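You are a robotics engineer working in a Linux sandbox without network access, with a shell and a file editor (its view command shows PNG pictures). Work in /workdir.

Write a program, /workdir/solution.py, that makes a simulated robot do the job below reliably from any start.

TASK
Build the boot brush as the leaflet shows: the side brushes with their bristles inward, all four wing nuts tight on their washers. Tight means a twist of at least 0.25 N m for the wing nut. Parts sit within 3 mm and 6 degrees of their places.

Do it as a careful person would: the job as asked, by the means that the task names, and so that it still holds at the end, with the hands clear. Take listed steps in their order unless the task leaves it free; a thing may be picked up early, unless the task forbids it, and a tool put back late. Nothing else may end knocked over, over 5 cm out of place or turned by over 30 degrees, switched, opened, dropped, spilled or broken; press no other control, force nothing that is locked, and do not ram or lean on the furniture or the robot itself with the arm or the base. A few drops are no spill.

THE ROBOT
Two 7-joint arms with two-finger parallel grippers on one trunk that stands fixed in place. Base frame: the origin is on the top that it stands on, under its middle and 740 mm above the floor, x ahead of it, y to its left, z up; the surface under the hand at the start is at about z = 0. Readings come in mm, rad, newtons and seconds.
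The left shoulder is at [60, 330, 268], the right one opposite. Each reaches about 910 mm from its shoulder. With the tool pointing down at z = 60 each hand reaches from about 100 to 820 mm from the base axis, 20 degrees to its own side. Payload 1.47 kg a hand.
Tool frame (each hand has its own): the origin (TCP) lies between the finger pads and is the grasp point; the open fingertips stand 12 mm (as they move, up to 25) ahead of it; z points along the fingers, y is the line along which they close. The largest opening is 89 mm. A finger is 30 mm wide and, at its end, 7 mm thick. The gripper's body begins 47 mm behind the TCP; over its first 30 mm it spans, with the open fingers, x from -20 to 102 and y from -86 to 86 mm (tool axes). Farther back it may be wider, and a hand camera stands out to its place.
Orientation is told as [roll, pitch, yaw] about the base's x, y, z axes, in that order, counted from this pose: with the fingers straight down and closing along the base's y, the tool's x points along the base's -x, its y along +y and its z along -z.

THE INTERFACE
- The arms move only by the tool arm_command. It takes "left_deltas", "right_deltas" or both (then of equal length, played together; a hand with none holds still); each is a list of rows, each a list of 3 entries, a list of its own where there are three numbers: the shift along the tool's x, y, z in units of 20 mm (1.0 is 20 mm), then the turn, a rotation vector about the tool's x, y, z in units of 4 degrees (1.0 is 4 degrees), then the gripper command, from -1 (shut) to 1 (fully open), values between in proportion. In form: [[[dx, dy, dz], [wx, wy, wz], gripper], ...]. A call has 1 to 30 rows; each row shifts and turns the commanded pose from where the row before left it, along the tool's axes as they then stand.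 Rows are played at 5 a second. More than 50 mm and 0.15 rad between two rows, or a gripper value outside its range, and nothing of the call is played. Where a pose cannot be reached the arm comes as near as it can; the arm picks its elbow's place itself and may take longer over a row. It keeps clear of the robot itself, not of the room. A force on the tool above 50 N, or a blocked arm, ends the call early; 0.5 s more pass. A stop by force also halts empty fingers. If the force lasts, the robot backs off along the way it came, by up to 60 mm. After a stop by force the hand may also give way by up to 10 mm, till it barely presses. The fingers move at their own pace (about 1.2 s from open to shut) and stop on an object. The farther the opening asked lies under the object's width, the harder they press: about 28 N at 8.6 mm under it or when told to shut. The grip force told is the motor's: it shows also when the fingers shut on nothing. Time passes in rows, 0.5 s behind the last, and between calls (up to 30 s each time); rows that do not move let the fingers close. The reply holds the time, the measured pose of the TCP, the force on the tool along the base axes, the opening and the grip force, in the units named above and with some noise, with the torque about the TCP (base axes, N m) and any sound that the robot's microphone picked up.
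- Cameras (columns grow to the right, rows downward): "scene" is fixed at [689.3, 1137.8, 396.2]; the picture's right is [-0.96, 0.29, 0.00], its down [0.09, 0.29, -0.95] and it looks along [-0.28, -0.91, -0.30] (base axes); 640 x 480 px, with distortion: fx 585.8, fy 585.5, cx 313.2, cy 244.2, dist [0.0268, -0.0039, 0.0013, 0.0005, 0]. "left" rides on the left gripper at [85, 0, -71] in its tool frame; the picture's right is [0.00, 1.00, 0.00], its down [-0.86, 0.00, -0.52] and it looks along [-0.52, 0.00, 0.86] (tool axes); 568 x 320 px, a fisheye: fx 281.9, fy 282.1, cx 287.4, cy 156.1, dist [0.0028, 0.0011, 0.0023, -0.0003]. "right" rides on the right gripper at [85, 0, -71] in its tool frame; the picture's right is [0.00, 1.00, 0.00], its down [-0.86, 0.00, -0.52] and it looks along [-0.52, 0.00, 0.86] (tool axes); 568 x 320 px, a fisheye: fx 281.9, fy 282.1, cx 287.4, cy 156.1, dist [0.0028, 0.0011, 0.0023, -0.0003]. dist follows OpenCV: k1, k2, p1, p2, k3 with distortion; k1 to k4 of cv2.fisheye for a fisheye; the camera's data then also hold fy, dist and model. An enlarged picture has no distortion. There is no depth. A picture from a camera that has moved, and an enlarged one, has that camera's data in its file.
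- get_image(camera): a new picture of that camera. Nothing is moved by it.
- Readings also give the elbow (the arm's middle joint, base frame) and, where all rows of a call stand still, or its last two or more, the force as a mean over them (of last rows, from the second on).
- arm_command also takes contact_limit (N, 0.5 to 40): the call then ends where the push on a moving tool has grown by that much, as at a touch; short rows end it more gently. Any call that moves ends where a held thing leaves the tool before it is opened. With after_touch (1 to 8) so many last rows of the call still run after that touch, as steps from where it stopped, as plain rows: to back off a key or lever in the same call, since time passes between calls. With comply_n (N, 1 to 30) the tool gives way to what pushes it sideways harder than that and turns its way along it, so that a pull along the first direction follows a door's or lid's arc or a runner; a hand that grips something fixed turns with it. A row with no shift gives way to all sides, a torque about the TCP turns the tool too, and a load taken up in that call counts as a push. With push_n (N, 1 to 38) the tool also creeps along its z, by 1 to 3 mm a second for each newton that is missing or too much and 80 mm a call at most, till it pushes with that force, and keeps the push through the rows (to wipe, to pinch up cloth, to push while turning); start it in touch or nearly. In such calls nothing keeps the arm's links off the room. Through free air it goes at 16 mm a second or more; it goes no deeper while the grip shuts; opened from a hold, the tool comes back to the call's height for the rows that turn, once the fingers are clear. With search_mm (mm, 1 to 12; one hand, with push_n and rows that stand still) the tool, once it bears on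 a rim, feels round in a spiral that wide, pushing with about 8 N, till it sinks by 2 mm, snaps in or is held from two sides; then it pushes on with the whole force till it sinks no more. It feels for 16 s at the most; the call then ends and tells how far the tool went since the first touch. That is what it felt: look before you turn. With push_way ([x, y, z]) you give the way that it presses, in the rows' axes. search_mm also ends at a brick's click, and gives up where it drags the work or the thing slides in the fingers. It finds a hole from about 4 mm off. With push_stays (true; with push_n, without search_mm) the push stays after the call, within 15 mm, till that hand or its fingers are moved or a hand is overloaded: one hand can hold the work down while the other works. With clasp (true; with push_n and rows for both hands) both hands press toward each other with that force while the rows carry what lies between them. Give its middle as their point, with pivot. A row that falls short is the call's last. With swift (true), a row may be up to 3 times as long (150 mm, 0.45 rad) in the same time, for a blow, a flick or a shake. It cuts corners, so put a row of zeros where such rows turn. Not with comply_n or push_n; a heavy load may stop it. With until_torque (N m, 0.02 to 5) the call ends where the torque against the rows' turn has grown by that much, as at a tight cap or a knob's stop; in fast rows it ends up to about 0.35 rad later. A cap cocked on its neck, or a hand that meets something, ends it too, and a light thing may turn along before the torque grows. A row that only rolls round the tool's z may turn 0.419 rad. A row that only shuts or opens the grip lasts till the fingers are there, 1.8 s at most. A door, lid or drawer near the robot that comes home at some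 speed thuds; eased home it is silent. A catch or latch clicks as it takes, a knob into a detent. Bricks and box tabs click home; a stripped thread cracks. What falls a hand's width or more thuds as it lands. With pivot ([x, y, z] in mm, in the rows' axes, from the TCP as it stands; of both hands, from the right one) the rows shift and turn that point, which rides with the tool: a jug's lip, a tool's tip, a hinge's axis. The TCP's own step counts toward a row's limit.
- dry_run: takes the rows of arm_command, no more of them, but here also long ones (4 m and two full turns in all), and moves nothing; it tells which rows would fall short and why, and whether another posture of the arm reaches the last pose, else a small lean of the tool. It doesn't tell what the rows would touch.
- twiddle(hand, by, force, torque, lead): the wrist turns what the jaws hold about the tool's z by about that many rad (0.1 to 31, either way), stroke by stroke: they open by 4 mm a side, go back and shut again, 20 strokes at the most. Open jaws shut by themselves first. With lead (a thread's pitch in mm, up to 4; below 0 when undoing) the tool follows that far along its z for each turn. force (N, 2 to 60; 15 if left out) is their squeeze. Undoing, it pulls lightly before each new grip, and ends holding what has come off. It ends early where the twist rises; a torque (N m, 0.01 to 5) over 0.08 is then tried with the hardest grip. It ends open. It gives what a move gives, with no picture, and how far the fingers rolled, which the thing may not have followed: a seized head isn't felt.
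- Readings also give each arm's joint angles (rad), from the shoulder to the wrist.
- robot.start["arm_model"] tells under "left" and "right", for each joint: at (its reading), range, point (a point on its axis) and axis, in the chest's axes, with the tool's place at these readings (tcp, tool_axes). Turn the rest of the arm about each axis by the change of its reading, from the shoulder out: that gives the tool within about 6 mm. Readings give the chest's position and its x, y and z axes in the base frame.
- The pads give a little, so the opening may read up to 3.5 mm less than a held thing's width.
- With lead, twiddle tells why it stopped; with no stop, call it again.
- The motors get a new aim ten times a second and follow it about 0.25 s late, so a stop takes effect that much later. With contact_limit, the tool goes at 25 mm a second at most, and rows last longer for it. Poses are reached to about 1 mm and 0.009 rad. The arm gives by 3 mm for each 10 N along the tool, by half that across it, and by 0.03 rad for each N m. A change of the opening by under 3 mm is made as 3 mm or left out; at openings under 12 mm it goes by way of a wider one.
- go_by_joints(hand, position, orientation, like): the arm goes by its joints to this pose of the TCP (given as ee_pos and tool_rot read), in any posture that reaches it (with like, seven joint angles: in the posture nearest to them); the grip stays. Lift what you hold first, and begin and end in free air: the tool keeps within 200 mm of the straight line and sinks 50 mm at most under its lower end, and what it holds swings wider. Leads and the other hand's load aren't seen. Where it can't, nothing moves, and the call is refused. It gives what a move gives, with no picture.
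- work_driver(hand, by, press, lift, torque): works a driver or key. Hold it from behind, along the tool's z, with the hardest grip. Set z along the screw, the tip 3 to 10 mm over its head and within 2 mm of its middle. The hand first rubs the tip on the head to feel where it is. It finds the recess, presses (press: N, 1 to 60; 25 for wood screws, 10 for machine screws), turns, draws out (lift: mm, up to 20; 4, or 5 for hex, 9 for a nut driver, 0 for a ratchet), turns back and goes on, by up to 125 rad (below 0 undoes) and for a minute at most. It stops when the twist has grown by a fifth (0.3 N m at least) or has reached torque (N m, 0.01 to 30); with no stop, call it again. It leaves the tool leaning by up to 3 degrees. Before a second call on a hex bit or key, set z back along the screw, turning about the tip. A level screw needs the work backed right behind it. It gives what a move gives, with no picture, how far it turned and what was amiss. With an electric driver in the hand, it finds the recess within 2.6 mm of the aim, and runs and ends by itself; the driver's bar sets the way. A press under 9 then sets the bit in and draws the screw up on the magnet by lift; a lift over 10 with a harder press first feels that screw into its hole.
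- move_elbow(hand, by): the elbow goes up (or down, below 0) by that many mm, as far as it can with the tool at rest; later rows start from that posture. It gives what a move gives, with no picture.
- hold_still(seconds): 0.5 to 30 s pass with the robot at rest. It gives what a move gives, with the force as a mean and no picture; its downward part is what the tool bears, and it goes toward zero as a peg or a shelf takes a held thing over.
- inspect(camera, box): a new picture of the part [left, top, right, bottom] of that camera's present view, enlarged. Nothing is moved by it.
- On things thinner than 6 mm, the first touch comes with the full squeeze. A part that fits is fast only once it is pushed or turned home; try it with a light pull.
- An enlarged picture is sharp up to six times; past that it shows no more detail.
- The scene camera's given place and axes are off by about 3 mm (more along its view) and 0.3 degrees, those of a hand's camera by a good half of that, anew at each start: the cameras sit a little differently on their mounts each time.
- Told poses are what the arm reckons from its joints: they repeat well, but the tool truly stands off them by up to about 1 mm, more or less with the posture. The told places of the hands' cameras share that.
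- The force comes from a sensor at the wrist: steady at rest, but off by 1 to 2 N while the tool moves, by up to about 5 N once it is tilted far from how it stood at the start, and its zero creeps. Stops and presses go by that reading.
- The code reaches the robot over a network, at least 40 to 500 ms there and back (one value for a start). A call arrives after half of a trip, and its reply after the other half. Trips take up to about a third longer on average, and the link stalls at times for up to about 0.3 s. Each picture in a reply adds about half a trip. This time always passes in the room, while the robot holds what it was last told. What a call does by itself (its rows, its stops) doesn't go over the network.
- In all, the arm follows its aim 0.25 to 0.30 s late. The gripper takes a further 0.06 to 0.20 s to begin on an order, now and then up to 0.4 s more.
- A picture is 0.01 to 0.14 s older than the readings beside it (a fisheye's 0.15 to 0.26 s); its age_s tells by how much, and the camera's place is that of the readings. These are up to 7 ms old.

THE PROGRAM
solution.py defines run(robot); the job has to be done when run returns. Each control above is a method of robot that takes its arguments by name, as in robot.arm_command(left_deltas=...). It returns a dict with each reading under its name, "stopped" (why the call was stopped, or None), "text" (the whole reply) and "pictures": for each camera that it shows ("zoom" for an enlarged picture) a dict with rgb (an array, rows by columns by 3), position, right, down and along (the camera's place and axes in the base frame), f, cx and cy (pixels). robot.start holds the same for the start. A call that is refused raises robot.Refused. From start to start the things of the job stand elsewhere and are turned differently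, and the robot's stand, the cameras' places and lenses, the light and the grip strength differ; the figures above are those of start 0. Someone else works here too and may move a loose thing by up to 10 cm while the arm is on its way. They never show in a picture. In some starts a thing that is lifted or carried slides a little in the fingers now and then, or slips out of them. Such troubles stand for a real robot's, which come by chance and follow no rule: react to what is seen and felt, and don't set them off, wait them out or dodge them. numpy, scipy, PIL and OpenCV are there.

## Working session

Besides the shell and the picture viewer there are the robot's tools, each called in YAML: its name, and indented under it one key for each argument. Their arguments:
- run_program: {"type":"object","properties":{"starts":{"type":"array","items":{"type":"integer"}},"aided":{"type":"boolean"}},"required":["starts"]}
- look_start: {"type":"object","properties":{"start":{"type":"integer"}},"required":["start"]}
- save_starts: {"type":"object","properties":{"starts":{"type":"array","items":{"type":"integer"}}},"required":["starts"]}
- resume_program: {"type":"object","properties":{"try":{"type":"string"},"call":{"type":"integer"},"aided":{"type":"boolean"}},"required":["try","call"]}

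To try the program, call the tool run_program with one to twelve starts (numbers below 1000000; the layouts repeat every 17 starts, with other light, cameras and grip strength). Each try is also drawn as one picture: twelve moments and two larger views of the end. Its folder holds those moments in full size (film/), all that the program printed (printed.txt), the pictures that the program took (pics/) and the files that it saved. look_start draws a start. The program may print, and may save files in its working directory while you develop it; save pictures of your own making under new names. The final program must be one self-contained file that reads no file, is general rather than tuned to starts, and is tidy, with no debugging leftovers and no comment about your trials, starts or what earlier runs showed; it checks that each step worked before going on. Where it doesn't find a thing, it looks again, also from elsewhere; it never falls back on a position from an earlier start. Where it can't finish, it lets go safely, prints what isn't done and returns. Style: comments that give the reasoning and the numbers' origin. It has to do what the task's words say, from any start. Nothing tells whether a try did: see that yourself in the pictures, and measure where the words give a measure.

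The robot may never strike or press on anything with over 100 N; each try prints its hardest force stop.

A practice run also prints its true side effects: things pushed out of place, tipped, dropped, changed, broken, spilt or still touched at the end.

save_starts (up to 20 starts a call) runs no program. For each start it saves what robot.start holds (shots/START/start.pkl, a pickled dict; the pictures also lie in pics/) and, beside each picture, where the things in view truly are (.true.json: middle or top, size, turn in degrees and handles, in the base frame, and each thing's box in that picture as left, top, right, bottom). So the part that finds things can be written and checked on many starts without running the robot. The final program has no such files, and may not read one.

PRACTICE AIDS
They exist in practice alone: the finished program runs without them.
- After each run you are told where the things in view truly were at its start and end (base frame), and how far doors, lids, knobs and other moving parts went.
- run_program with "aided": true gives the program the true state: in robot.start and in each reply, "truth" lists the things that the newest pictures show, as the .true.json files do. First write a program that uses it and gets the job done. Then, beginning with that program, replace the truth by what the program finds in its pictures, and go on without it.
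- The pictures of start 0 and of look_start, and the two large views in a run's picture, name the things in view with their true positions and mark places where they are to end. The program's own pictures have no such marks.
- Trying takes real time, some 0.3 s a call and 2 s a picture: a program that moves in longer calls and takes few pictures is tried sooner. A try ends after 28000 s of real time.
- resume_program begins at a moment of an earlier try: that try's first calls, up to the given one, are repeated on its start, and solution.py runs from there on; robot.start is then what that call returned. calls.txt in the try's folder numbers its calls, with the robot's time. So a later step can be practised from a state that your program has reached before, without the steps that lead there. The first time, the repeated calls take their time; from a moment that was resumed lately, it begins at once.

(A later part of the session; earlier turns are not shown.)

run_program:
  starts: [2,5,11,14,16]

```text
start 2: the program ran to its end; ended at 829 s after 387 calls; force stops 0; side effects: none; picture: runs/030_start2/film.png
truly, at the start (base frame, mm): boot brush base middle [386.0, 257.0, 66.0], turned -142.0 degrees; sole brush middle [507.0, 426.0, 22.0], turned -133.0 degrees; mud scraper middle [573.0, 465.0, 20.0], turned -133.0 degrees; side brush middle [717.0, 356.0, 25.0], turned 43.0 degrees; sole brush middle [242.0, 111.0, 22.0], turned -143.0 degrees; mud scraper middle [160.0, 83.0, 20.0], turned -132.0 degrees; side brush middle [332.0, -87.0, 25.0], turned 41.0 degrees; green spacer middle [562.0, 184.0, 18.0], turned -131.0 degrees; thick washer middle [460.0, 540.0, 4.0], turned -100.0 degrees; green spacer middle [622.0, 347.0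, 18.0], turned -156.0 degrees; thick washer middle [584.0, 537.0, 4.0], turned -102.0 degrees; green spacer middle [434.0, 45.0, 18.0], turned -137.0 degrees; thick washer middle [55.0, 90.0, 4.0], turned -164.0 degrees; green spacer middle [282.0, -36.0, 18.0], turned -123.0 degrees; thick washer middle [149.0, 172.0, 4.0], turned -162.0 degrees; wing nut middle [669.0, 485.0, 11.0], turned -133.0 degrees
truly, at the end (base frame, mm): boot brush base middle [386.0, 257.0, 66.0], turned -142.0 degrees; sole brush middle [507.0, 426.0, 22.0], turned -133.0 degrees; mud scraper middle [573.0, 465.0, 20.0], turned -133.0 degrees; side brush middle [717.0, 356.0, 25.0], turned 43.0 degrees; sole brush middle [242.0, 111.0, 22.0], turned -143.0 degrees; mud scraper middle [160.0, 83.0, 20.0], turned -132.0 degrees; side brush middle [332.0, -87.0, 25.0], turned 41.0 degrees; green spacer middle [562.0, 184.0, 18.0], turned -131.0 degrees; thick washer middle [460.0, 540.0, 4.0], turned -100.0 degrees; green spacer middle [284.0, 518.0, 18.0], turned 82.0 degrees; thick washer middle [584.0, 537.0, 4.0], turned -102.0 degrees; green spacer middle [436.0, 41.0, 18.0], turned -141.0 degrees; thick washer middle [55.0, 90.0, 4.0], turned -164.0 degrees; green spacer middle [282.0, -36.0, 18.0], turned -123.0 degrees; thick washer middle [149.0, 172.0, 4.0], turned -162.0 degrees; wing nut middle [522.0, 113.0, 11.0], turned 152.0 degrees
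['wing nut', ['nut3'], ['nut5'], 0]
['spacer', ['cer0'], 0]
['wing nut', ['nut5'], ['nut4'], 0]
['wing nut', ['nut6'], ['nut6'], 0]
spacer the arm stopped in row 11 (left hand): the force on the tool changed by as much as was asked; the commanded pose now lies on the row's line, as far along as the tool got
['wing nut', 0]
Not done: 2 x sole brush to fit, 2 x scraper to fit, 4 x spacer to fit, 2 x side brush to fit, 4 x washer to fit, 4 x wing nut to fit, 4 x wing nut to tighten.

start 5: the program ran to its end; ended at 586 s after 256 calls; force stops 0; side effects: none; picture: runs/030_start5/film.png
truly, at the start (base frame, mm): boot brush base middle [389.0, 248.0, 66.0], turned -140.0 degrees; sole brush middle [498.0, 421.0, 22.0], turned -134.0 degrees; mud scraper middle [569.0, 449.0, 20.0], turned -130.0 degrees; side brush middle [724.0, 301.0, 25.0], turned 38.0 degrees; sole brush middle [203.0, 141.0, 22.0], turned -139.0 degrees; mud scraper middle [190.0, 66.0, 20.0], turned -137.0 degrees; side brush middle [321.0, -72.0, 25.0], turned 51.0 degrees; green spacer middle [593.0, 326.0, 18.0], turned -131.0 degrees; thick washer middle [570.0, 559.0, 4.0], turned -131.0 degrees; green spacer middle [633.0, 364.0, 18.0], turned -156.0 degrees; thick washer middle [611.0, 510.0, 4.0], turned -118.0 degrees; green spacer middle [502.0, 54.0, 18.0], turned -169.0 degrees; thick washer middle [97.0, 127.0, 4.0], turned -111.0 degrees; green spacer middle [309.0, 78.0, 18.0], turned -108.0 degrees; thick washer middle [116.0, 39.0, 4.0], turned -156.0 degrees; wing nut middle [683.0, 495.0, 11.0], turned -158.0 degrees
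truly, at the end (base frame, mm): boot brush base middle [389.0, 248.0, 66.0], turned -140.0 degrees; sole brush middle [498.0, 421.0, 22.0], turned -134.0 degrees; mud scraper middle [569.0, 449.0, 20.0], turned -130.0 degrees; side brush middle [724.0, 301.0, 25.0], turned 38.0 degrees; sole brush middle [203.0, 141.0, 22.0], turned -139.0 degrees; mud scraper middle [190.0, 66.0, 20.0], turned -137.0 degrees; side brush middle [321.0, -72.0, 25.0], turned 51.0 degrees; green spacer middle [490.0, 546.0, 18.0], turned 10.0 degrees; thick washer middle [570.0, 559.0, 4.0], turned -131.0 degrees; green spacer middle [407.0, 511.0, 18.0], turned -151.0 degrees; thick washer middle [611.0, 510.0, 4.0], turned -118.0 degrees; green spacer middle [502.0, 54.0, 18.0], turned -169.0 degrees; thick washer middle [97.0, 127.0, 4.0], turned -111.0 degrees; green spacer middle [309.0, 78.0, 18.0], turned -108.0 degrees; thick washer middle [116.0, 39.0, 4.0], turned -156.0 degrees; wing nut middle [771.0, 460.0, 11.0], turned 66.0 degrees
['wing nut', 0]
['spacer', ['cer0'], 0]
['wing nut', 0]
wing nut the fingers did not close on the wing nut
['spacer', ['cer0'], ['cer0'], 0]
['wing nut', 0]
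Not done: 2 x sole brush to fit, 2 x scraper to fit, 4 x spacer to fit, 2 x side brush to fit, 4 x washer to fit, 4 x wing nut to fit, 4 x wing nut to tighten.

start 11: the program ran to its end; ended at 890 s after 384 calls; force stops 0; side effects: bb nut2 on the floor; picture: runs/030_start11/film.png
truly, at the start (base frame, mm): boot brush base middle [394.0, 241.0, 66.0], turned -136.0 degrees; sole brush middle [517.0, 392.0, 22.0], turned -144.0 degrees; mud scraper middle [554.0, 466.0, 20.0], turned -140.0 degrees; side brush middle [634.0, 219.0, 25.0], turned 48.0 degrees; sole brush middle [196.0, 142.0, 22.0], turned -132.0 degrees; mud scraper middle [146.0, 100.0, 20.0], turned -137.0 degrees; side brush middle [388.0, -27.0, 25.0], turned 39.0 degrees; green spacer middle [597.0, 321.0, 18.0], turned -153.0 degrees; thick washer middle [542.0, 575.0, 4.0], turned -141.0 degrees; green spacer middle [643.0, 387.0, 18.0], turned -143.0 degrees; thick washer middle [461.0, 517.0, 4.0], turned -127.0 degrees; green spacer middle [321.0, 35.0, 18.0], turned -132.0 degrees; thick washer middle [122.0, 217.0, 4.0], turned -124.0 degrees; green spacer middle [282.0, -12.0, 18.0], turned -106.0 degrees; thick washer middle [128.0, 0.0, 4.0], turned -138.0 degrees; wing nut middle [728.0, 366.0, 11.0], turned -134.0 degrees
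truly, at the end (base frame, mm): boot brush base middle [394.0, 241.0, 66.0], turned -136.0 degrees; sole brush middle [517.0, 392.0, 22.0], turned -144.0 degrees; mud scraper middle [554.0, 466.0, 20.0], turned -140.0 degrees; side brush middle [634.0, 219.0, 25.0], turned 48.0 degrees; sole brush middle [196.0, 142.0, 22.0], turned -132.0 degrees; mud scraper middle [145.0, 100.0, 20.0], turned -137.0 degrees; side brush middle [388.0, -27.0, 25.0], turned 39.0 degrees; green spacer middle [494.0, 661.0, 18.0], turned 117.0 degrees; thick washer middle [542.0, 575.0, 4.0], turned -141.0 degrees; green spacer middle [171.0, -180.0, 18.0], turned 162.0 degrees; thick washer middle [461.0, 517.0, 4.0], turned -127.0 degrees; green spacer middle [253.0, 80.0, 18.0], turned -133.0 degrees; thick washer middle [122.0, 217.0, 4.0], turned -124.0 degrees; green spacer middle [282.0, -12.0, 18.0], turned -106.0 degrees; thick washer middle [128.0, 0.0, 4.0], turned -138.0 degrees; wing nut middle [210.0, 465.0, 11.0], turned -174.0 degrees
['wing nut', ['nut6'], 'the arm stopped in row 7 (left hand): the held thing left the tool; the commanded pose is now the measured one', ['nut3'], 0]
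['spacer', ['cer0', 'cer0'], ['cer0'], ['cer0'], 1]
['wing nut', ['nut2'], ['nut2'], 0]
['wing nut', 0]
spacer the fingers did not close on the spacer
['wing nut', -1]
Not done: 2 x sole brush to fit, 2 x scraper to fit, 4 x spacer to fit, 2 x side brush to fit, 4 x washer to fit, 4 x wing nut to fit, 4 x wing nut to tighten.

start 14: the program ran to its end; ended at 836 s after 384 calls; force stops 0; side effects: none; picture: runs/030_start14/film.png
truly, at the start (base frame, mm): boot brush base middle [383.0, 257.0, 66.0], turned -136.0 degrees; sole brush middle [464.0, 461.0, 22.0], turned -136.0 degrees; mud scraper middle [562.0, 461.0, 20.0], turned -129.0 degrees; side brush middle [679.0, 314.0, 25.0], turned 45.0 degrees; sole brush middle [204.0, 167.0, 22.0], turned -144.0 degrees; mud scraper middle [178.0, 76.0, 20.0], turned -132.0 degrees; side brush middle [382.0, 10.0, 25.0], turned 43.0 degrees; green spacer middle [552.0, 376.0, 18.0], turned -130.0 degrees; thick washer middle [507.0, 602.0, 4.0], turned -150.0 degrees; green spacer middle [613.0, 336.0, 18.0], turned -118.0 degrees; thick washer middle [600.0, 520.0, 4.0], turned -108.0 degrees; green spacer middle [257.0, 74.0, 18.0], turned -121.0 degrees; thick washer middle [41.0, 123.0, 4.0], turned -128.0 degrees; green spacer middle [284.0, 107.0, 18.0], turned -123.0 degrees; thick washer middle [285.0, 28.0, 4.0], turned -144.0 degrees; wing nut middle [721.0, 450.0, 11.0], turned -143.0 degrees
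truly, at the end (base frame, mm): boot brush base middle [383.0, 257.0, 66.0], turned -136.0 degrees; sole brush middle [464.0, 461.0, 22.0], turned -136.0 degrees; mud scraper middle [562.0, 461.0, 20.0], turned -129.0 degrees; side brush middle [679.0, 314.0, 25.0], turned 45.0 degrees; sole brush middle [204.0, 167.0, 22.0], turned -144.0 degrees; mud scraper middle [178.0, 76.0, 20.0], turned -132.0 degrees; side brush middle [382.0, 10.0, 25.0], turned 43.0 degrees; green spacer middle [552.0, 376.0, 18.0], turned -130.0 degrees; thick washer middle [507.0, 602.0, 4.0], turned -150.0 degrees; green spacer middle [160.0, -123.0, 18.0], turned -162.0 degrees; thick washer middle [600.0, 520.0, 4.0], turned -108.0 degrees; green spacer middle [257.0, 74.0, 18.0], turned -121.0 degrees; thick washer middle [41.0, 123.0, 4.0], turned -128.0 degrees; green spacer middle [284.0, 107.0, 18.0], turned -123.0 degrees; thick washer middle [285.0, 28.0, 4.0], turned -144.0 degrees; wing nut middle [721.0, 450.0, 11.0], turned -143.0 degrees
['wing nut', 0]
['spacer', ['cer0'], 0]
['wing nut', 0]
['wing nut', ['nut2'], ['nut5'], 0]
['spacer', ['cer0'], 0]
['wing nut', ['nut3'], ['nut2'], ['nut5'], 0]
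Not done: 2 x sole brush to fit, 2 x scraper to fit, 4 x spacer to fit, 2 x side brush to fit, 4 x washer to fit, 4 x wing nut to fit, 4 x wing nut to tighten.

start 16: the program ran to its end; ended at 686 s after 313 calls; force stops 0; side effects: none; picture: runs/030_start16/film.png
truly, at the start (base frame, mm): boot brush base middle [407.0, 230.0, 66.0], turned -135.0 degrees; sole brush middle [498.0, 430.0, 22.0], turned -127.0 degrees; mud scraper middle [529.0, 498.0, 20.0], turned -139.0 degrees; side brush middle [689.0, 320.0, 25.0], turned 49.0 degrees; sole brush middle [188.0, 164.0, 22.0], turned -144.0 degrees; mud scraper middle [180.0, 68.0, 20.0], turned -128.0 degrees; side brush middle [379.0, -114.0, 25.0], turned 80.0 degrees; green spacer middle [588.0, 200.0, 18.0], turned -139.0 degrees; thick washer middle [572.0, 544.0, 4.0], turned -160.0 degrees; green spacer middle [597.0, 380.0, 18.0], turned -140.0 degrees; thick washer middle [533.0, 587.0, 4.0], turned -105.0 degrees; green spacer middle [253.0, 92.0, 18.0], turned -108.0 degrees; thick washer middle [77.0, 124.0, 4.0], turned -169.0 degrees; green spacer middle [320.0, 7.0, 18.0], turned -116.0 degrees; thick washer middle [133.0, 32.0, 4.0], turned -111.0 degrees; wing nut middle [709.0, 462.0, 11.0], turned -136.0 degrees
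truly, at the end (base frame, mm): boot brush base middle [407.0, 230.0, 66.0], turned -135.0 degrees; sole brush middle [498.0, 430.0, 22.0], turned -127.0 degrees; mud scraper middle [529.0, 498.0, 20.0], turned -139.0 degrees; side brush middle [689.0, 320.0, 25.0], turned 49.0 degrees; sole brush middle [188.0, 164.0, 22.0], turned -144.0 degrees; mud scraper middle [180.0, 68.0, 20.0], turned -128.0 degrees; side brush middle [379.0, -114.0, 25.0], turned 80.0 degrees; green spacer middle [549.0, 119.0, 18.0], turned -138.0 degrees; thick washer middle [572.0, 544.0, 4.0], turned -160.0 degrees; green spacer middle [662.0, 491.0, 10.0], turned -29.0 degrees; thick washer middle [533.0, 587.0, 4.0], turned -105.0 degrees; green spacer middle [253.0, 92.0, 18.0], turned -108.0 degrees; thick washer middle [77.0, 124.0, 4.0], turned -169.0 degrees; green spacer middle [320.0, 7.0, 18.0], turned -116.0 degrees; thick washer middle [133.0, 32.0, 4.0], turned -111.0 degrees; wing nut middle [709.0, 462.0, 11.0], turned -136.0 degrees
['wing nut', 0]
spacer the fingers did not close on the spacer
['wing nut', ['nut5'], 'the fingers did not close on the fallen wing nut', ['nut5'], ['nut4'], 0]
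['wing nut', 0]
spacer the arm stopped in row 7 (left hand): the held thing left the tool; the commanded pose is now the measured one
['wing nut', ['nut5'], ['nut5'], 0]
Not done: 2 x sole brush to fit, 2 x scraper to fit, 4 x spacer to fit, 2 x side brush to fit, 4 x washer to fit, 4 x wing nut to fit, 4 x wing nut to tighten.
```

```bash
cd /workdir; f(){ grep "=====\|note\|RESULT\|JOINTS\|stop\|grip\|PRINT" $1 | sed 's/ e \[.*\] F/ F/; s/fallen //g; s/stopped in row//; s/(left hand): the force on the tool changed by as muc/touch/; s/ worth [-0-9.]*//g; s/ g \[[^]]*\]//; s/wing nut/n/g' | cut -c1-170; }; f runs/030_start11/trace.txt | grep -v "touch \[\]" | sed -n '14,34p;44,80p'; echo; grep -h "leant\|JOINTS" runs/029_start7/trace.txt runs/030*/trace.txt | cut -c1-150; grep -B3 -A2 "stop:.*row 11" runs/030_start2/trace.txt | cut -c1-200 | tail -7
```

```text
[111 264s] RESULT ['n', ['nut6'], 'the arm  7 (left hand): the held thing left the tool; the commanded pose is now the measured one', ['nut3'], 0]
[114 264s] ===== spacer pick [596. 319.  49.] wind 182 tilt 0 0.0 0 seat [-95. -92.] wind 168
[117 275s]   note #18 [('side brush', 398, -41, 0.57), ('spacer0', 597, 392, 0.89)]
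[124 289s]   grip 19.5 [0.1 0.6 0.4]
[137 324s]   note #20 [('side brush', 398, -41, 0.57), ('spacer0', 597, 392, 0.89), ('spacer0', 203, 369, 0.88)]
[140 324s] ===== spacer pick [212. 377.  29.] wind 203 tilt -39 4.875 90 seat [493.33 660.88   0.  ] wind 244
[143 337s]   note #21 [('side brush', 398, -41, 0.57), ('spacer0', 597, 392, 0.89), ('spacer0', 202, 370, 0.92)]
[150 352s]   grip 19.9 [0.3 0.8 0.9]
[155 371s]    stop:  9 touchh []
[161 386s]    JOINTS [-0.   -0.36  0.    1.91  0.    1.6   0.  ] None []
[164 390s]   note #22 [('side brush', 398, -41, 0.57), ('spacer0', 597, 392, 0.89)]
[167 390s] ===== spacer pick [605. 389.  26.] wind 158 tilt 0 30.0 90 seat [373.33 500.88   0.  ] wind 113
[170 404s]   note #23 [('side brush', 398, -41, 0.57), ('spacer0', 597, 391, 0.91)]
[175 416s]   grip 19.9 [0.  0.5 0.3]
[180 433s]    stop:  9 touchh []
[186 444s]   note #24 [('side brush', 398, -41, 0.57), ('spacer0', 371, 499, 0.9), ('n', 291, 505, 0.6)]
[190 444s] ===== spacer pick [362. 506.  29.] wind 110 tilt 39 4.875 90 seat [ 173.33 -179.12    0.  ] wind 256
[193 458s]   note #25 [('side brush', 398, -41, 0.57), ('spacer0', 371, 499, 0.92)]
[199 471s]   grip 19.9 [-0.5  0.3  0.9]
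[205 493s]    stop:  9 touchh []
[211 506s]   note #26 [('side brush', 398, -41, 0.57)]
[264 625s] ===== n pick [362. 509.  28.] wind 289 tilt -39 4.875 90 seat [213.33 460.88   0.  ] wind 263
[267 639s]   note #32 [('side brush', 398, -41, 0.57), ('n2', 371, 501, 0.88)]
[274 656s]   grip 39.7 [0.  0.2 0.4]
[286 690s]   note #33 [('side brush', 398, -41, 0.57)]
[286 690s] RESULT ['n', ['nut2'], ['nut2'], 0]
[289 690s] ===== n pick [247.  47.  28.] wind 156 tilt 0 0.0 0 seat [ 95. -92.] wind 325
[292 703s]   note #34 [('side brush', 398, -41, 0.57)]
[297 715s]   grip 18.1 [0.1 0.3 0. ]
[310 749s]   note #36 []
[310 749s] RESULT ['n', 0]
[329 749s] ===== spacer pick [321.  36.  49.] wind 187 tilt 0 0.0 0 seat [-95. -92.] wind 168
[332 768s]   note #37 []
[337 780s]   grip 0.0 [0.6 0.6 0.5]
[344 788s] ===== n pick [762. 320.  28.] wind 258 tilt 0 0.0 0 seat [ 95. -92.] wind 325
[348 804s]   note #38 []
[355 819s]   grip 18.1 [0.6 0.9 0.6]
[362 839s]    stop:  ['heard: thud']
[363 841s]    stop:  ['heard: thud']
[368 852s]   note #40 []
[371 857s]   note #41 []
[374 862s]   note #42 []
[377 869s]   note #43 []
[380 876s]   note #44 [('n', 169, -13, 0.44)]
[383 883s]   note #45 [('n', 207, 47, 0.51)]
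[383 883s] RESULT ['n', -1]
[384 889s] PRINT Not done: 2 x sole brush to fit, 2 x scraper to fit, 4 x spacer to fit, 2 x side brush to fit, 4 x washer to fit, 4 x n to fit, 4 x n to tighten.

[217 452s]    stop:  ['the left forearm leant on something, up to 5 N']
[62 147s]    JOINTS [ 0.01 -0.37 -0.    1.91 -0.    1.6   0.  ] None []
[161 386s]    JOINTS [-0.   -0.36  0.    1.91  0.    1.6   0.  ] None []
[355 767s]    JOINTS [ 0.   -0.37 -0.    1.92  0.    1.59  0.  ] None []
[228 502s]    JOINTS [ 0.   -0.37 -0.    1.91 -0.    1.59  0.  ] None []
[271 574s]    JOINTS [-0.01 -0.37  0.    1.91  0.    1.6   0.  ] None []
--
[338 717s]   grip 20.0 [0.1 0.3 0.6]
[339 717s]   fit in_hand #41 spacer [ 0.19 -0.02 -0.  ] [-0.  0. -0.] 1.00 [0.96 1.  ]
[340 719s]   taken [ 0.26 -0.02 49.4 ] at [433.8  45.3 109.9] e [-0.26 -0.71  0.45] [ 0.01  0.23 -0.09] F [0.3 0.1 0.2] T [-0.04  0.05 -0.01] op 20.0 J [ 0.72  0.16 -0.07  2.21  0.02  0.77 -0.1 ]
[344 733s]    stop: stopped in row 11 (left hand): the force on the tool changed by as muc []
[349 750s]   sink [50  4] False at [433.2  44.2  58.8] e [0.3  1.07 0.61] [ 0.23 -0.23 -0.  ] F [0.2 0.2 0.6] T [-0.05  0.05  0.  ] op 19.7
[350 753s]    stop: stopped in row 12 (left hand): the force on the tool changed by as muc []
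```

```bash
cd /workdir && ls dev dev/src runs | head -120 && wc -l dev/src/*.py && cat dev/mk.sh && cat dev/src/p1_geometry.py
```

```text
dev:
benches.pkl
cal.pkl
crop.py
data.py
dv.py
geo.py
hooks.py
lib0.py
lib1.py
mk.sh
mkbench.py
mont.py
show.py
src
src_v1
src_v2
tamb.py
tfall.py
tplan.py
tsurvey.py
x_fall.py
x_undo.py

dev/src:
p1_geometry.py
p2_vision.py
p3_finding.py
p4_arm.py
p5_plan.py
p6_nut.py
p7_job.py

runs:
002_start0
003_start0
004_start0
005_start0
006_start0
007_start0
008_start0
009_start0
010_start0
011_start0
012_start0
013_start0
014_start0
014_start1
015_start2
015_start3
015_start4
015_start5
015_start6
015_start7
015_start8
015_start9
016_start10
016_start11
016_start12
016_start13
016_start14
016_start15
016_start16
017_start17
018_start17
019_start18
019_start19
020_start18
020_start19
021_start19
022_start19
023_start20
023_start21
023_start22
023_start23
023_start24
023_start25
023_start26
023_start27
024_start0
025_start28
025_start29
025_start31
025_start36
025_start38
025_start40
025_start43
025_start44
026_start28
026_start36
027_start28
027_start29
027_start31
027_start36
027_start38
027_start40
027_start43
027_start44
028_start29
029_start1
029_start11
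029_start12
029_start7
030_start11
030_start14
030_start16
030_start2
030_start5
  266 dev/src/p1_geometry.py
  247 dev/src/p2_vision.py
  219 dev/src/p3_finding.py
  288 dev/src/p4_arm.py
  148 dev/src/p5_plan.py
   83 dev/src/p6_nut.py
  384 dev/src/p7_job.py
 1635 total
#!/bin/bash
cd /workdir; cat dev/src/p*.py dev/hooks.py $1 > solution.py; python3 -m pyflakes solution.py 2>/dev/null; python3 -m py_compile solution.py
"""Builds the boot brush in the leaflet's order.

Every part has a small solid model.  The hand camera finds the parts by colour,
and those models are fitted to the edges in its pictures: on the table before a
grasp, in the fingers before a part is lowered, and on the base afterwards.

Lengths are in mm, forces in N, angles in degrees unless a name says otherwise.
A pose is a 4 x 4 matrix.
"""
import itertools
from collections import namedtuple
from functools import cached_property, lru_cache

import cv2
import numpy as np
from scipy import ndimage
from scipy.spatial import ConvexHull
from scipy.spatial.transform import Rotation


class Setback(Exception):
    """A step did not work out as planned."""


# --------------------------------------------------------------------------
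# Poses and solids
# --------------------------------------------------------------------------

def pose(shift=(0, 0, 0), turn=(0, 0, 0)):
    """The pose with this shift and this rotation vector."""
    matrix = np.eye(4)
    matrix[:3, :3] = Rotation.from_rotvec(turn, degrees=True).as_matrix()
    matrix[:3, 3] = shift
    return matrix


def upright(x, y, z=0.0, yaw=0.0):
    return pose((x, y, z), (0, 0, yaw))


def inverse(matrix):
    return np.linalg.inv(matrix)


def carry(matrix, points):
    return np.asarray(points, float) @ matrix[:3, :3].T + matrix[:3, 3]


def rotation_of(matrix):
    return Rotation.from_matrix(matrix[:3, :3]).as_rotvec(degrees=True)


def heading(matrix):
    """The yaw of a pose, read from its y axis, which a tilt of the hand leaves level."""
    return np.degrees(np.arctan2(-matrix[0, 1], matrix[1, 1]))


def nudged(matrix, step):
    """The pose shifted and turned about its own origin by six numbers in its own axes."""
    return matrix @ pose(step[:3], step[3:])


def apart(a, b):
    """How far two poses differ: (distance, angle)."""
    return np.linalg.norm(a[:3, 3] - b[:3, 3]), np.linalg.norm(rotation_of(inverse(a) @ b))


def wrapped(angle, period=360.0):
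    return (angle + period / 2) % period - period / 2


class Solid:
    """A convex body, given by its corners, with the colour class that it shows."""

    def __init__(self, corners, colour=None):
        hull = ConvexHull(corners)
        self.corners = hull.points[hull.vertices]
        self.planes = np.unique(hull.equations.round(5), axis=0)
        self.colour = colour

    def gap(self, points):
        """Distance from each point to the body, never overrated; negative inside."""
        return (points @ self.planes[:, :3].T + self.planes[:, 3]).max(1)

    def crossing(self, eye, points, swell=0.0):
        """Where each ray enters the body (0 at the eye, 1 at the point); inf if it misses."""
        height = self.planes[:, :3] @ eye + self.planes[:, 3] - swell
        rate = (points - eye) @ self.planes[:, :3].T
        when = -height / np.where(np.abs(rate) < 1e-9, 1e-9, rate)
        enter = np.where(rate <= -1e-9, when, -np.inf).max(1)
        leave = np.where(rate > -1e-9, when, np.inf).min(1)
        return np.where((enter < leave) & (leave > 0), enter, np.inf)

    def skin(self):
        """Points on the surface, about 4 mm from each other."""
        axes = [np.linspace(low, high, int((high - low) // 4) + 2) for low, high in zip(self.corners.min(0), self.corners.max(0))]
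        grid = np.stack(np.meshgrid(*axes), -1).reshape(-1, 3)
        return np.vstack([self.corners[::4], grid[np.abs(self.gap(grid)) < 2]])

    def outline(self, eye):
        """The corners on the silhouette as seen from eye, clockwise in a picture."""
        ahead = self.corners.mean(0) - eye
        right = np.cross(ahead, np.eye(3)[np.argmin(np.abs(ahead))])
        down = np.cross(ahead, right)
        rays = self.corners - eye
        flat = np.c_[rays @ right / np.linalg.norm(right), rays @ down / np.linalg.norm(down)]
        return self.corners[ConvexHull(flat / (rays @ ahead)[:, None]).vertices]


def box(xs, ys, zs, colour=None, bevel=0.0):
    corners = np.array(list(itertools.product(xs, ys, zs)), float)
    inward = np.sign(corners.mean(0) - corners) * bevel
    return Solid(np.vstack([corners + inward * (1 - axis) for axis in np.eye(3)]), colour)


def circle(x, y, z, radius, sides=32):
    angle = np.arange(sides) * 2 * np.pi / sides
    return np.c_[x + radius * np.cos(angle), y + radius * np.sin(angle), np.full(sides, float(z))]


def cylinder(x, y, zs, radius, colour=None, bevel=0.0):
    levels = [(zs[0], radius - bevel), (zs[0] + bevel, radius), (zs[1] - bevel, radius), (zs[1], radius - bevel)]
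    return Solid(np.vstack([circle(x, y, z, r) for z, r in levels]), colour)


def along_loop(corners, spacing):
    """Evenly spaced points on a closed polygon, with the way it runs at each."""
    sides = np.roll(corners, -1, 0) - corners
    lengths = np.linalg.norm(sides, axis=1)
    ends = np.cumsum(lengths)
    count = int(np.clip(ends[-1] / spacing, 16, 160))
    at = (np.arange(count) + 0.5) * ends[-1] / count
    side = np.searchsorted(ends, at)
    ways = sides[side] / lengths[side, None]
    return corners[side] + ways * (at - ends[side] + lengths[side])[:, None], ways


# --------------------------------------------------------------------------
# The parts.  Sizes were measured in hand-camera pictures.  A part's origin is
# the middle of its underside, x runs along it and z up.
# --------------------------------------------------------------------------

class Kind:
    """What all parts of one sort share.

    solids: the bodies, whose silhouettes are fitted (all but the ragged bristles).
    rims: closed curves that show as edges inside the silhouette.
    symmetry: the turn about z after which it looks the same; 0 if it is round.
    pitch: how far it has toppled; 0 if it stands.
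    """

    def __init__(self, name, solids, rims, symmetry, pitch=0):
        self.name, self.solids, self.rims, self.symmetry, self.pitch = name, solids, rims, symmetry, pitch
        self.corners = np.vstack([solid.corners for solid in solids])
        self.width, self.height = np.ptp(self.corners[:, 1]), self.corners[:, 2].max()
        self.radius = np.linalg.norm(self.corners[:, :2], axis=1).max()

    @cached_property
    def skin(self):
        return np.vstack([solid.skin() for solid in self.solids])


class Thing:
    """One part, or the hand's own fingers, at a pose."""

    def __init__(self, kind, where):
        self.kind, self.pose = kind, where
        self.score = 0.5                                  # how clearly it was seen, 0 to 1

    def on(self, frame):
        """The same thing, with its pose taken as given in that frame."""
        return Thing(self.kind, frame @ self.pose)

    @property
    def middle(self):
        return carry(self.pose, (0, 0, self.kind.height / 2))

    def gap(self, points):
        local = carry(inverse(self.pose), points)
        return np.min([solid.gap(local) for solid in self.kind.solids], axis=0)


PLATE_TOP, PIN_TOP, STUD_TOP = 22.0, 34.0, 131.3
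SOLE_AT, SCRAPER_AT, PIN_ACROSS = 36.0, 100.0, 54.0      # pins: along and across the plate
STUD_ALONG, STUD_ACROSS = 95.0, 92.0
PINS = [(s * u, t * PIN_ACROSS) for u in (SOLE_AT, SCRAPER_AT) for s in (-1, 1) for t in (-1, 1)]
STUDS = [(s * STUD_ALONG, t * STUD_ACROSS) for s in (-1, 1) for t in (-1, 1)]

WING = ((7, 2), (15, 6), (19.7, 12), (19.7, 21), (19, 21.9), (14, 21.9), (7, 10))      # outline as (x, z)

BASE = Kind("base",
            [box((-135, 135), (-110, 110), (8, PLATE_TOP), "grey", 1.3)]
            + [cylinder(x, y, (PLATE_TOP, PIN_TOP), 3.9, "steel", 0.9) for x, y in PINS]
            + [cylinder(x, y, (PLATE_TOP, STUD_TOP), 3.9, "steel", 0.9) for x, y in STUDS],
            [], 180)
STUD = Kind("stud", [cylinder(0, 0, (PLATE_TOP, STUD_TOP), 4, "steel", 1)], [circle(0, 0, STUD_TOP, 3)], 0)
SOLE = Kind("sole brush",
            [box((-65, 65), (-27, 27), (0, 16), "wood", 0.6), box((-46, 46), (-24, 24), (16, 43), "bristle")],
            [circle(s * PIN_ACROSS, 0, 16, 4.5) for s in (-1, 1)], 180)
SCRAPER = Kind("scraper",
               [box((-65, 65), (-13, 13), (0, 6), "steel", 0.5), box((-45, 45), (-3, 3), (6, 40), "steel", 0.7)],
               [circle(s * PIN_ACROSS, 0, 6, 4.5) for s in (-1, 1)], 180)
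SPACER = Kind("spacer", [cylinder(0, 0, (0, 36), 10, "green", 0.7)], [circle(0, 0, 36, 5.5)], 0)
SIDE = Kind("side brush",                                # its bristles point along +y
            [box((-110, 110), (-13, 13), (0, 50), "wood", 0.6), box((-77, 77), (13, 42), (6, 44), "bristle")],
            [circle(s * STUD_ALONG, 0, 50, 4.5) for s in (-1, 1)], 360)
WASHER = Kind("washer", [cylinder(0, 0, (0, 8), 12, "steel", 0.7)], [circle(0, 0, 7, 4.5)], 0)
NUT = Kind("wing nut",
           [cylinder(0, 0, (0, 12), 9, "brass", 0.7)]
           + [Solid([(s * x, y, z) for x, z in WING for y in (-2.4, 2.4)], "brass") for s in (-1, 1)],
           [circle(0, 0, 11.3, 4.4)], 180)


def toppled(kind, symmetry, pitch=90, roll=0):
    """The kind as it lies when it has fallen over, with its top toward +x."""
    turned = pose(turn=(0, pitch, 0)) @ upright(0, 0, 0, 90 + roll)
    corners = carry(turned, kind.corners)
    low, high = corners.min(0), corners.max(0)
    rest = upright(-(low[0] + high[0]) / 2, 0, -low[2]) @ turned
    solids = [Solid(carry(rest, solid.corners), solid.colour) for solid in kind.solids]
    bores = [rim * (1, 1, end) + (0, 0, 0.7 * (1 - end)) for rim in kind.rims for end in (0, 1)]
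    return Kind("fallen " + kind.name, solids, [carry(rest, bore) for bore in bores], symmetry, pitch)


# The small parts may topple when they are dropped.  A nut then rolls on its hub, as far
# as its wings let it, or it tips on until both wings are on the table.
FALLEN = {SPACER: [toppled(SPACER, 180)],
          WASHER: [toppled(WASHER, 180)],
          NUT: [toppled(NUT, 360, roll=roll) for roll in (-20, -7, 7, 20)] + [toppled(NUT, 360, pitch=123)]}


# --------------------------------------------------------------------------
# The hand, in its tool frame
# --------------------------------------------------------------------------

FULL_OPENING = 88.8
DOWN = np.diag([-1.0, 1, -1, 1])                         # the pose from which the robot counts roll, pitch and yaw
LOOK_DOWN = 31.1                                         # the tilt at which the camera looks straight down
CAMERA = pose((85, 0, -71), (0, -LOOK_DOWN, 0)) @ pose(turn=(0, 0, 90))      # axes: right, down, along


def fingertip(opening):
    """How far the fingertips stand ahead of the TCP: they swing on 52 mm links."""
    return np.sqrt(52.0 ** 2 - (opening / 2 - 9.7) ** 2) - 26.7


@lru_cache(maxsize=None)
def hand_shape(opening):
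    """The fingers, their links, the gripper's body, the camera and the arm's last link at a (whole) opening."""
    half, tip = opening / 2, fingertip(opening)
    body = [(s * x, t * 52, z) for x, z in ((22, -46), (38, -110), (38, -190)) for s in (-1, 1) for t in (-1, 1)]
    camera = [(x, y, z) for x, z in ((71, -80), (94, -64), (107, -88), (84, -102)) for y in (-14, 14)]
    solids = [Solid(body), Solid(camera), box((-57, -30), (-16, 16), (-122, -84)), cylinder(0, 0, (-300, -190), 55)]
    for s in (-1, 1):
        link = ((half - 2, tip - 38), (half + 17, tip - 36), (half + 47, tip - 74), (half + 40, tip - 88), (half / 2, tip - 66))
        solids += [box((-15, 15), (s * half, s * (half + 7)), (tip - 38, tip)),
                   box((-9, 9), (s * half, s * (half + 14)), (tip - 38, tip - 10)),
                   Solid([(x, s * y, z) for y, z in link for x in (-15, 15)])]
    return Kind("hand", solids, [], 360)


def hand_pose(position, yaw, tilt=0.0):
    """The tool pointing down, turned by yaw and with its fingers tilted toward its camera's side."""
    return pose(position, (0, 0, yaw)) @ DOWN @ pose(turn=(0, tilt, 0))
```

```bash
cd /workdir && cat dev/src/p2_vision.py
```

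```text
# --------------------------------------------------------------------------
# Pictures
# --------------------------------------------------------------------------

def log_colour(rgb):
    """Per pixel: redness, blueness (both against green) and lightness, as logarithms.

    A colour cast or another exposure only adds a constant to these.
    """
    log = np.log(rgb.astype(np.float32) + 8)             # the 8 calms the grain in dark pixels
    return np.dstack([log[..., 0] - log[..., 1], log[..., 2] - log[..., 1], log[..., 1]])


def table_colour(rgb):
    """The table's colour in a picture from high up, where it is the bluest large area."""
    colour = log_colour(cv2.GaussianBlur(rgb, (0, 0), 1)).reshape(-1, 3)
    colour = colour[colour[:, 2] > np.percentile(colour[:, 2], 30)]
    blue = colour[:, 1] - colour[:, 0]
    return np.median(colour[blue > np.percentile(blue, 70)], axis=0)


def ramp(value, zero, one):
    return np.clip((value - zero) / (one - zero), 0, 1)


class View:
    """An enlarged (so undistorted) picture with the camera's pose and the hand in front of it."""

    def __init__(self, picture, hand, table, mount):
        self.f, self.centre = picture["f"], np.array([picture["cx"], picture["cy"]])
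        self.told = hand.pose @ CAMERA
        self.camera = nudged(self.told, mount)
        self.hand = hand
        self.colour = log_colour(cv2.GaussianBlur(picture["rgb"].astype(np.float32), (0, 0), 0.7)) - np.float32(table)
        self.size = np.array(self.colour.shape[1::-1])
        self.classes = self.classify()

    def classify(self):
        """How much each pixel looks like each material, from 0 to 1.

        Against the table, (redness, blueness) is about (0.15, -0.11) for anything grey,
        (0.4, -0.55) for wood, (0.35, -1.1) for brass, (0.75, -0.6) for the dark bristles
        and (-0.5, -0.65) for the spacers.  Each ramp lies between two of these.
        """
        red, blue, light = np.moveaxis(self.colour, 2, 0)
        warm = red - blue
        green = ramp(-red - blue, 0.3, 0.8) * ramp(red, 0.05, -0.15)
        table = ramp(warm, 0.17, 0.05) * ramp(red + blue, -0.4, -0.2) * ramp(light, -1.7, -1.3)
        usual, bright = np.percentile(light[table > 0.5], (50, 85)) if (table > 0.5).mean() > 0.1 else (0.0, 0.3)
        shiny = ramp(light - bright, 0.1, 0.25)           # steel may mirror the table's blue, but is lighter
        light, table = light - usual, table * (1 - shiny)
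        brown = ramp(warm, 0.4, 0.8) * ramp(red, 0.05, 0.2)
        bristle = brown * ramp(red + 0.25 * blue, 0.35, 0.48) * ramp(light, -0.6, -1.0)
        grey = np.maximum(ramp(warm, 0.06, 0.18), shiny) * ramp(warm, 0.62, 0.42) * (1 - green) * ramp(light, -1.6, -1.2)
        return {"table": table, "green": green, "bristle": bristle, "grey": grey,
                "wood": brown * (1 - bristle) * ramp(light, -1.9, -1.4),
                "brass": brown * (1 - bristle) * ramp(light, -2.1, -1.6) * (0.6 + 0.4 * ramp(blue, -0.6, -0.95))}

    def pixels(self, seen):
        """The pixels of points given in the camera's frame."""
        return self.centre + self.f * seen[..., :2] / np.maximum(seen[..., 2:], 1.0)

    def project(self, points):
        return self.pixels(carry(inverse(self.camera), points))

    def onto(self, pixels, z):
        """The points at height z that these pixels show."""
        flat = (np.atleast_2d(pixels) - self.centre) / self.f
        rays = np.c_[flat, np.ones(len(flat))] @ self.camera[:3, :3].T
        return self.camera[:3, 3] + rays * (z - self.camera[2, 3]) / rays[:, 2:]

    def inside(self, pixels, border=3):
        return ((pixels >= border) & (pixels < self.size - border)).all(-1)

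    def hidden(self, points, things, swell):
        """Which points lie behind the hand or behind one of the things, taken a little larger."""
        hidden = np.zeros(len(points), bool)
        for thing in [self.hand, *things]:
            back = inverse(thing.pose)
            eye, local = carry(back, self.camera[:3, 3]), carry(back, points)
            for solid in thing.kind.solids:
                if solid.gap(eye[None])[0] > swell:       # not the camera's own housing
                    hidden |= solid.crossing(eye, local, swell) < 1
        return hidden

    def covered(self, things, colours=None):
        """The mask of the things' silhouettes (of their solids with these colours only, if given)."""
        mask = np.zeros(self.size[::-1], np.uint8)
        for thing in things:
            to_camera = inverse(self.camera) @ thing.pose
            for solid in thing.kind.solids:
                seen = carry(to_camera, solid.corners)
                seen = seen[seen[:, 2] > 15]
                if len(seen) > 2 and (colours is None or solid.colour in colours):
                    cv2.fillConvexPoly(mask, cv2.convexHull(self.pixels(seen).round().astype(np.int32)), 1)
        return mask > 0


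def sample(image, pixels):
    at = pixels.astype(np.float32)
    return cv2.remap(image, at[..., 0], at[..., 1], cv2.INTER_LINEAR, borderMode=cv2.BORDER_REPLICATE)


# --------------------------------------------------------------------------
# Fitting a model to the edges in pictures
# --------------------------------------------------------------------------

def model_edges(thing, view, others):
    """Points on the thing's edges that the view should show.

    Returns the points and the edges' directions in the thing's frame, and the colour class inside each.
    """
    kind = thing.kind
    eye = carry(inverse(thing.pose), view.camera[:3, 3])
    spacing = 3 * np.linalg.norm(eye) / view.f
    loops = [(solid.outline(eye), solid) for solid in kind.solids if solid.colour != "bristle"]
    found = []
    for corners, owner in loops + [(rim, None) for rim in kind.rims]:
        points, ways = along_loop(corners, spacing)
        keep = np.ones(len(points), bool)
        for solid in kind.solids:
            if owner is None:                             # a rim lies on the surface of its solid
                keep &= solid.crossing(eye, points, 1.0 if solid.colour == "bristle" else -1.2) > 1
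            elif solid is not owner:                      # no edge shows between like colours
                entry = solid.crossing(eye, points, 0.3)
                keep &= entry > (1e9 if solid.colour == owner.colour else 1)
        found.append((points[keep], ways[keep], np.full(keep.sum(), owner.colour if owner else "rim", object)))
    points, ways, colours = (np.concatenate(column) for column in zip(*found))
    world = carry(thing.pose, points)
    keep = view.inside(view.project(world)) & ~view.hidden(world, others, 0.8)
    return points[keep], ways[keep], colours[keep]


def edge_strength(view, pixels, normals, colours, offsets):
    """How much the picture looks like the wanted edge (0 to 1) at these offsets along each normal.

    Coloured parts must end there in their own colour, which shadows cannot fake.  Steel
    mirrors its surroundings, so for it, and for the rims of holes, any step counts.
    """
    half = np.maximum(np.diff(offsets[:, :2]), 1.0)[..., None] * normals[:, None]
    at = pixels[:, None] + offsets[..., None] * normals[:, None]
    aside = normals[:, None, ::-1] * (1, -1)

    def step(image, rows):
        return sum(sample(image, (at - half + side * aside)[rows]) - sample(image, (at + half + side * aside)[rows])
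                   for side in (-1, 0, 1)) / 3

    contrast = np.linalg.norm(step(view.colour, slice(None)) * (1.5, 1.5, 1), axis=2)
    strength = contrast / (contrast + 0.12)
    for colour in set(colours) & set(view.classes):
        rows = colours == colour
        strength[rows] = np.sqrt(strength[rows] * np.clip(step(view.classes[colour], rows), 0, 1))
    return strength


def solve_edges(gather, spread, reach):
    """Finds the parameters with which most model edges lie on picture edges.

    gather(x) lists, per view, the view, the visible model edges and a function that gives the
    pose of the model in the camera for any parameters.  spread is how far each parameter is
    expected from 0; reach (mm) how far from the model the first round looks for edges.
    Returns the parameters and the share of the model's edges that was found.
    """
    random = np.random.default_rng(0)
    spread = np.asarray(spread, float)
    x, share, taps = np.zeros(len(spread)), 0.0, 41
    reaches = [reach * 0.6 ** k for k in range(12) if reach * 0.6 ** k > 1.5] + [1.5] * 3
    for reach in reaches:
        rates, strengths, steps = [], [], []
        for view, (points, ways, colours), placed in gather(x):
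            if not len(points):
                continue
            seen = carry(placed(x), points)
            pixels = view.pixels(seen)
            runs = view.pixels(carry(placed(x), points + 0.1 * ways)) - pixels
            normals = runs[:, ::-1] * (1, -1) / (np.linalg.norm(runs, axis=1)[:, None] + 1e-9)
            step = np.maximum(reach * view.f / seen[:, 2], 4.0) * 2 / (taps - 1)     # pixels per tap
            moves = [view.pixels(carry(placed(x + 0.01 * change), points)) - pixels for change in np.diag(spread)]
            rates.append(np.einsum("kij,ij->ik", moves, normals) * 100 / step[:, None])
            strengths.append(edge_strength(view, pixels, normals, colours, step[:, None] * (np.arange(taps) - taps // 2)))
            steps.append(step)
        if sum(map(len, steps)) < 12:
            return x, 0.0
        rate, strength, step = np.vstack(rates), np.vstack(strengths), np.concatenate(steps)
        rows, tap = np.arange(len(step)), np.arange(taps) - taps // 2
        move = np.zeros(len(x))                           # in units of the spread
        if reach > 1.5:
            # Try many poses at once, so that a strong wrong edge nearby does not capture the fit.
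            width = np.minimum(1, 0.35 * (taps // 2) / (np.sqrt((rate ** 2).mean(0)) + 1e-9))
            soft = ndimage.gaussian_filter1d(strength, 1.0, axis=1, mode="constant")
            for shrink in (1, 0.4, 0.15):
                trials = np.vstack([move, move + random.normal(size=(600, len(x))) * width * shrink])
                index = np.clip((trials @ rate.T).round().astype(int) + taps // 2, 0, taps - 1)
                score = soft[rows, index].mean(1) - 0.002 * ((trials + x / spread) ** 2).sum(1)
                move = trials[np.argmax(score)]
        else:
            # Least squares on the nearest edge of each point; points without one lose their weight.
            peaks = strength ** 4
            blur = np.maximum(1.5 / step, 3.0)
            for _ in range(4):
                weight = peaks * np.exp(-0.5 * ((tap - (rate @ move)[:, None]) / blur[:, None]) ** 2)
                target = (weight * tap).sum(1) / (weight.sum(1) + 1e-9)
                best = weight.max(1)
                trust = best / (best + 0.02) / (1 + ((target - rate @ move) / blur * 2) ** 2) / blur ** 2
                move = np.linalg.solve(rate.T * trust @ rate + np.eye(len(x)), rate.T @ (trust * target) - x / spread)
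            share = float((best > 0.015).mean())
        x = x + move * spread
    return x, share


def fit(thing, view, others, spread, reach, riders=()):
    """The thing as the view shows it, and the share of its edges found.

    spread: how far it may be off along and about its own x, y, z.
    riders: things that move with it, with poses in its frame.
    """
    members = [Thing(thing.kind, np.eye(4)), *riders]

    def gather(x):
        group = [member.on(nudged(thing.pose, x)) for member in members]
        return [(view, model_edges(moved, view, [*others, *(other for other in group if other is not moved)]),
                 lambda y, member=member: inverse(view.camera) @ nudged(thing.pose, y) @ member.pose)
                for member, moved in zip(members, group)]

    x, share = solve_edges(gather, np.maximum(spread, 1e-3), reach)
    return Thing(thing.kind, nudged(thing.pose, x)), share


def calibrate(base, views, others):
    """Finds how the camera truly sits on the hand, from views of the base from several sides.

    The mount is off by a few mm and a few tenths of a degree; the base lies flat on the table.
    """
    def base_at(x):
        return base.pose @ upright(x[6], x[7], 0, x[8])

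    def gather(x):
        for view in views:
            view.camera = nudged(view.told, x[:6])
        return [(view, model_edges(Thing(BASE, base_at(x)), view, others),
                 lambda y, view=view: inverse(nudged(view.told, y[:6])) @ base_at(y)) for view in views]

    x, share = solve_edges(gather, [2.5, 2.5, 4, 0.3, 0.3, 0.3, 3, 3, 0.7], 8)
    gather(x)
    return x[:6], Thing(BASE, base_at(x)), share
```

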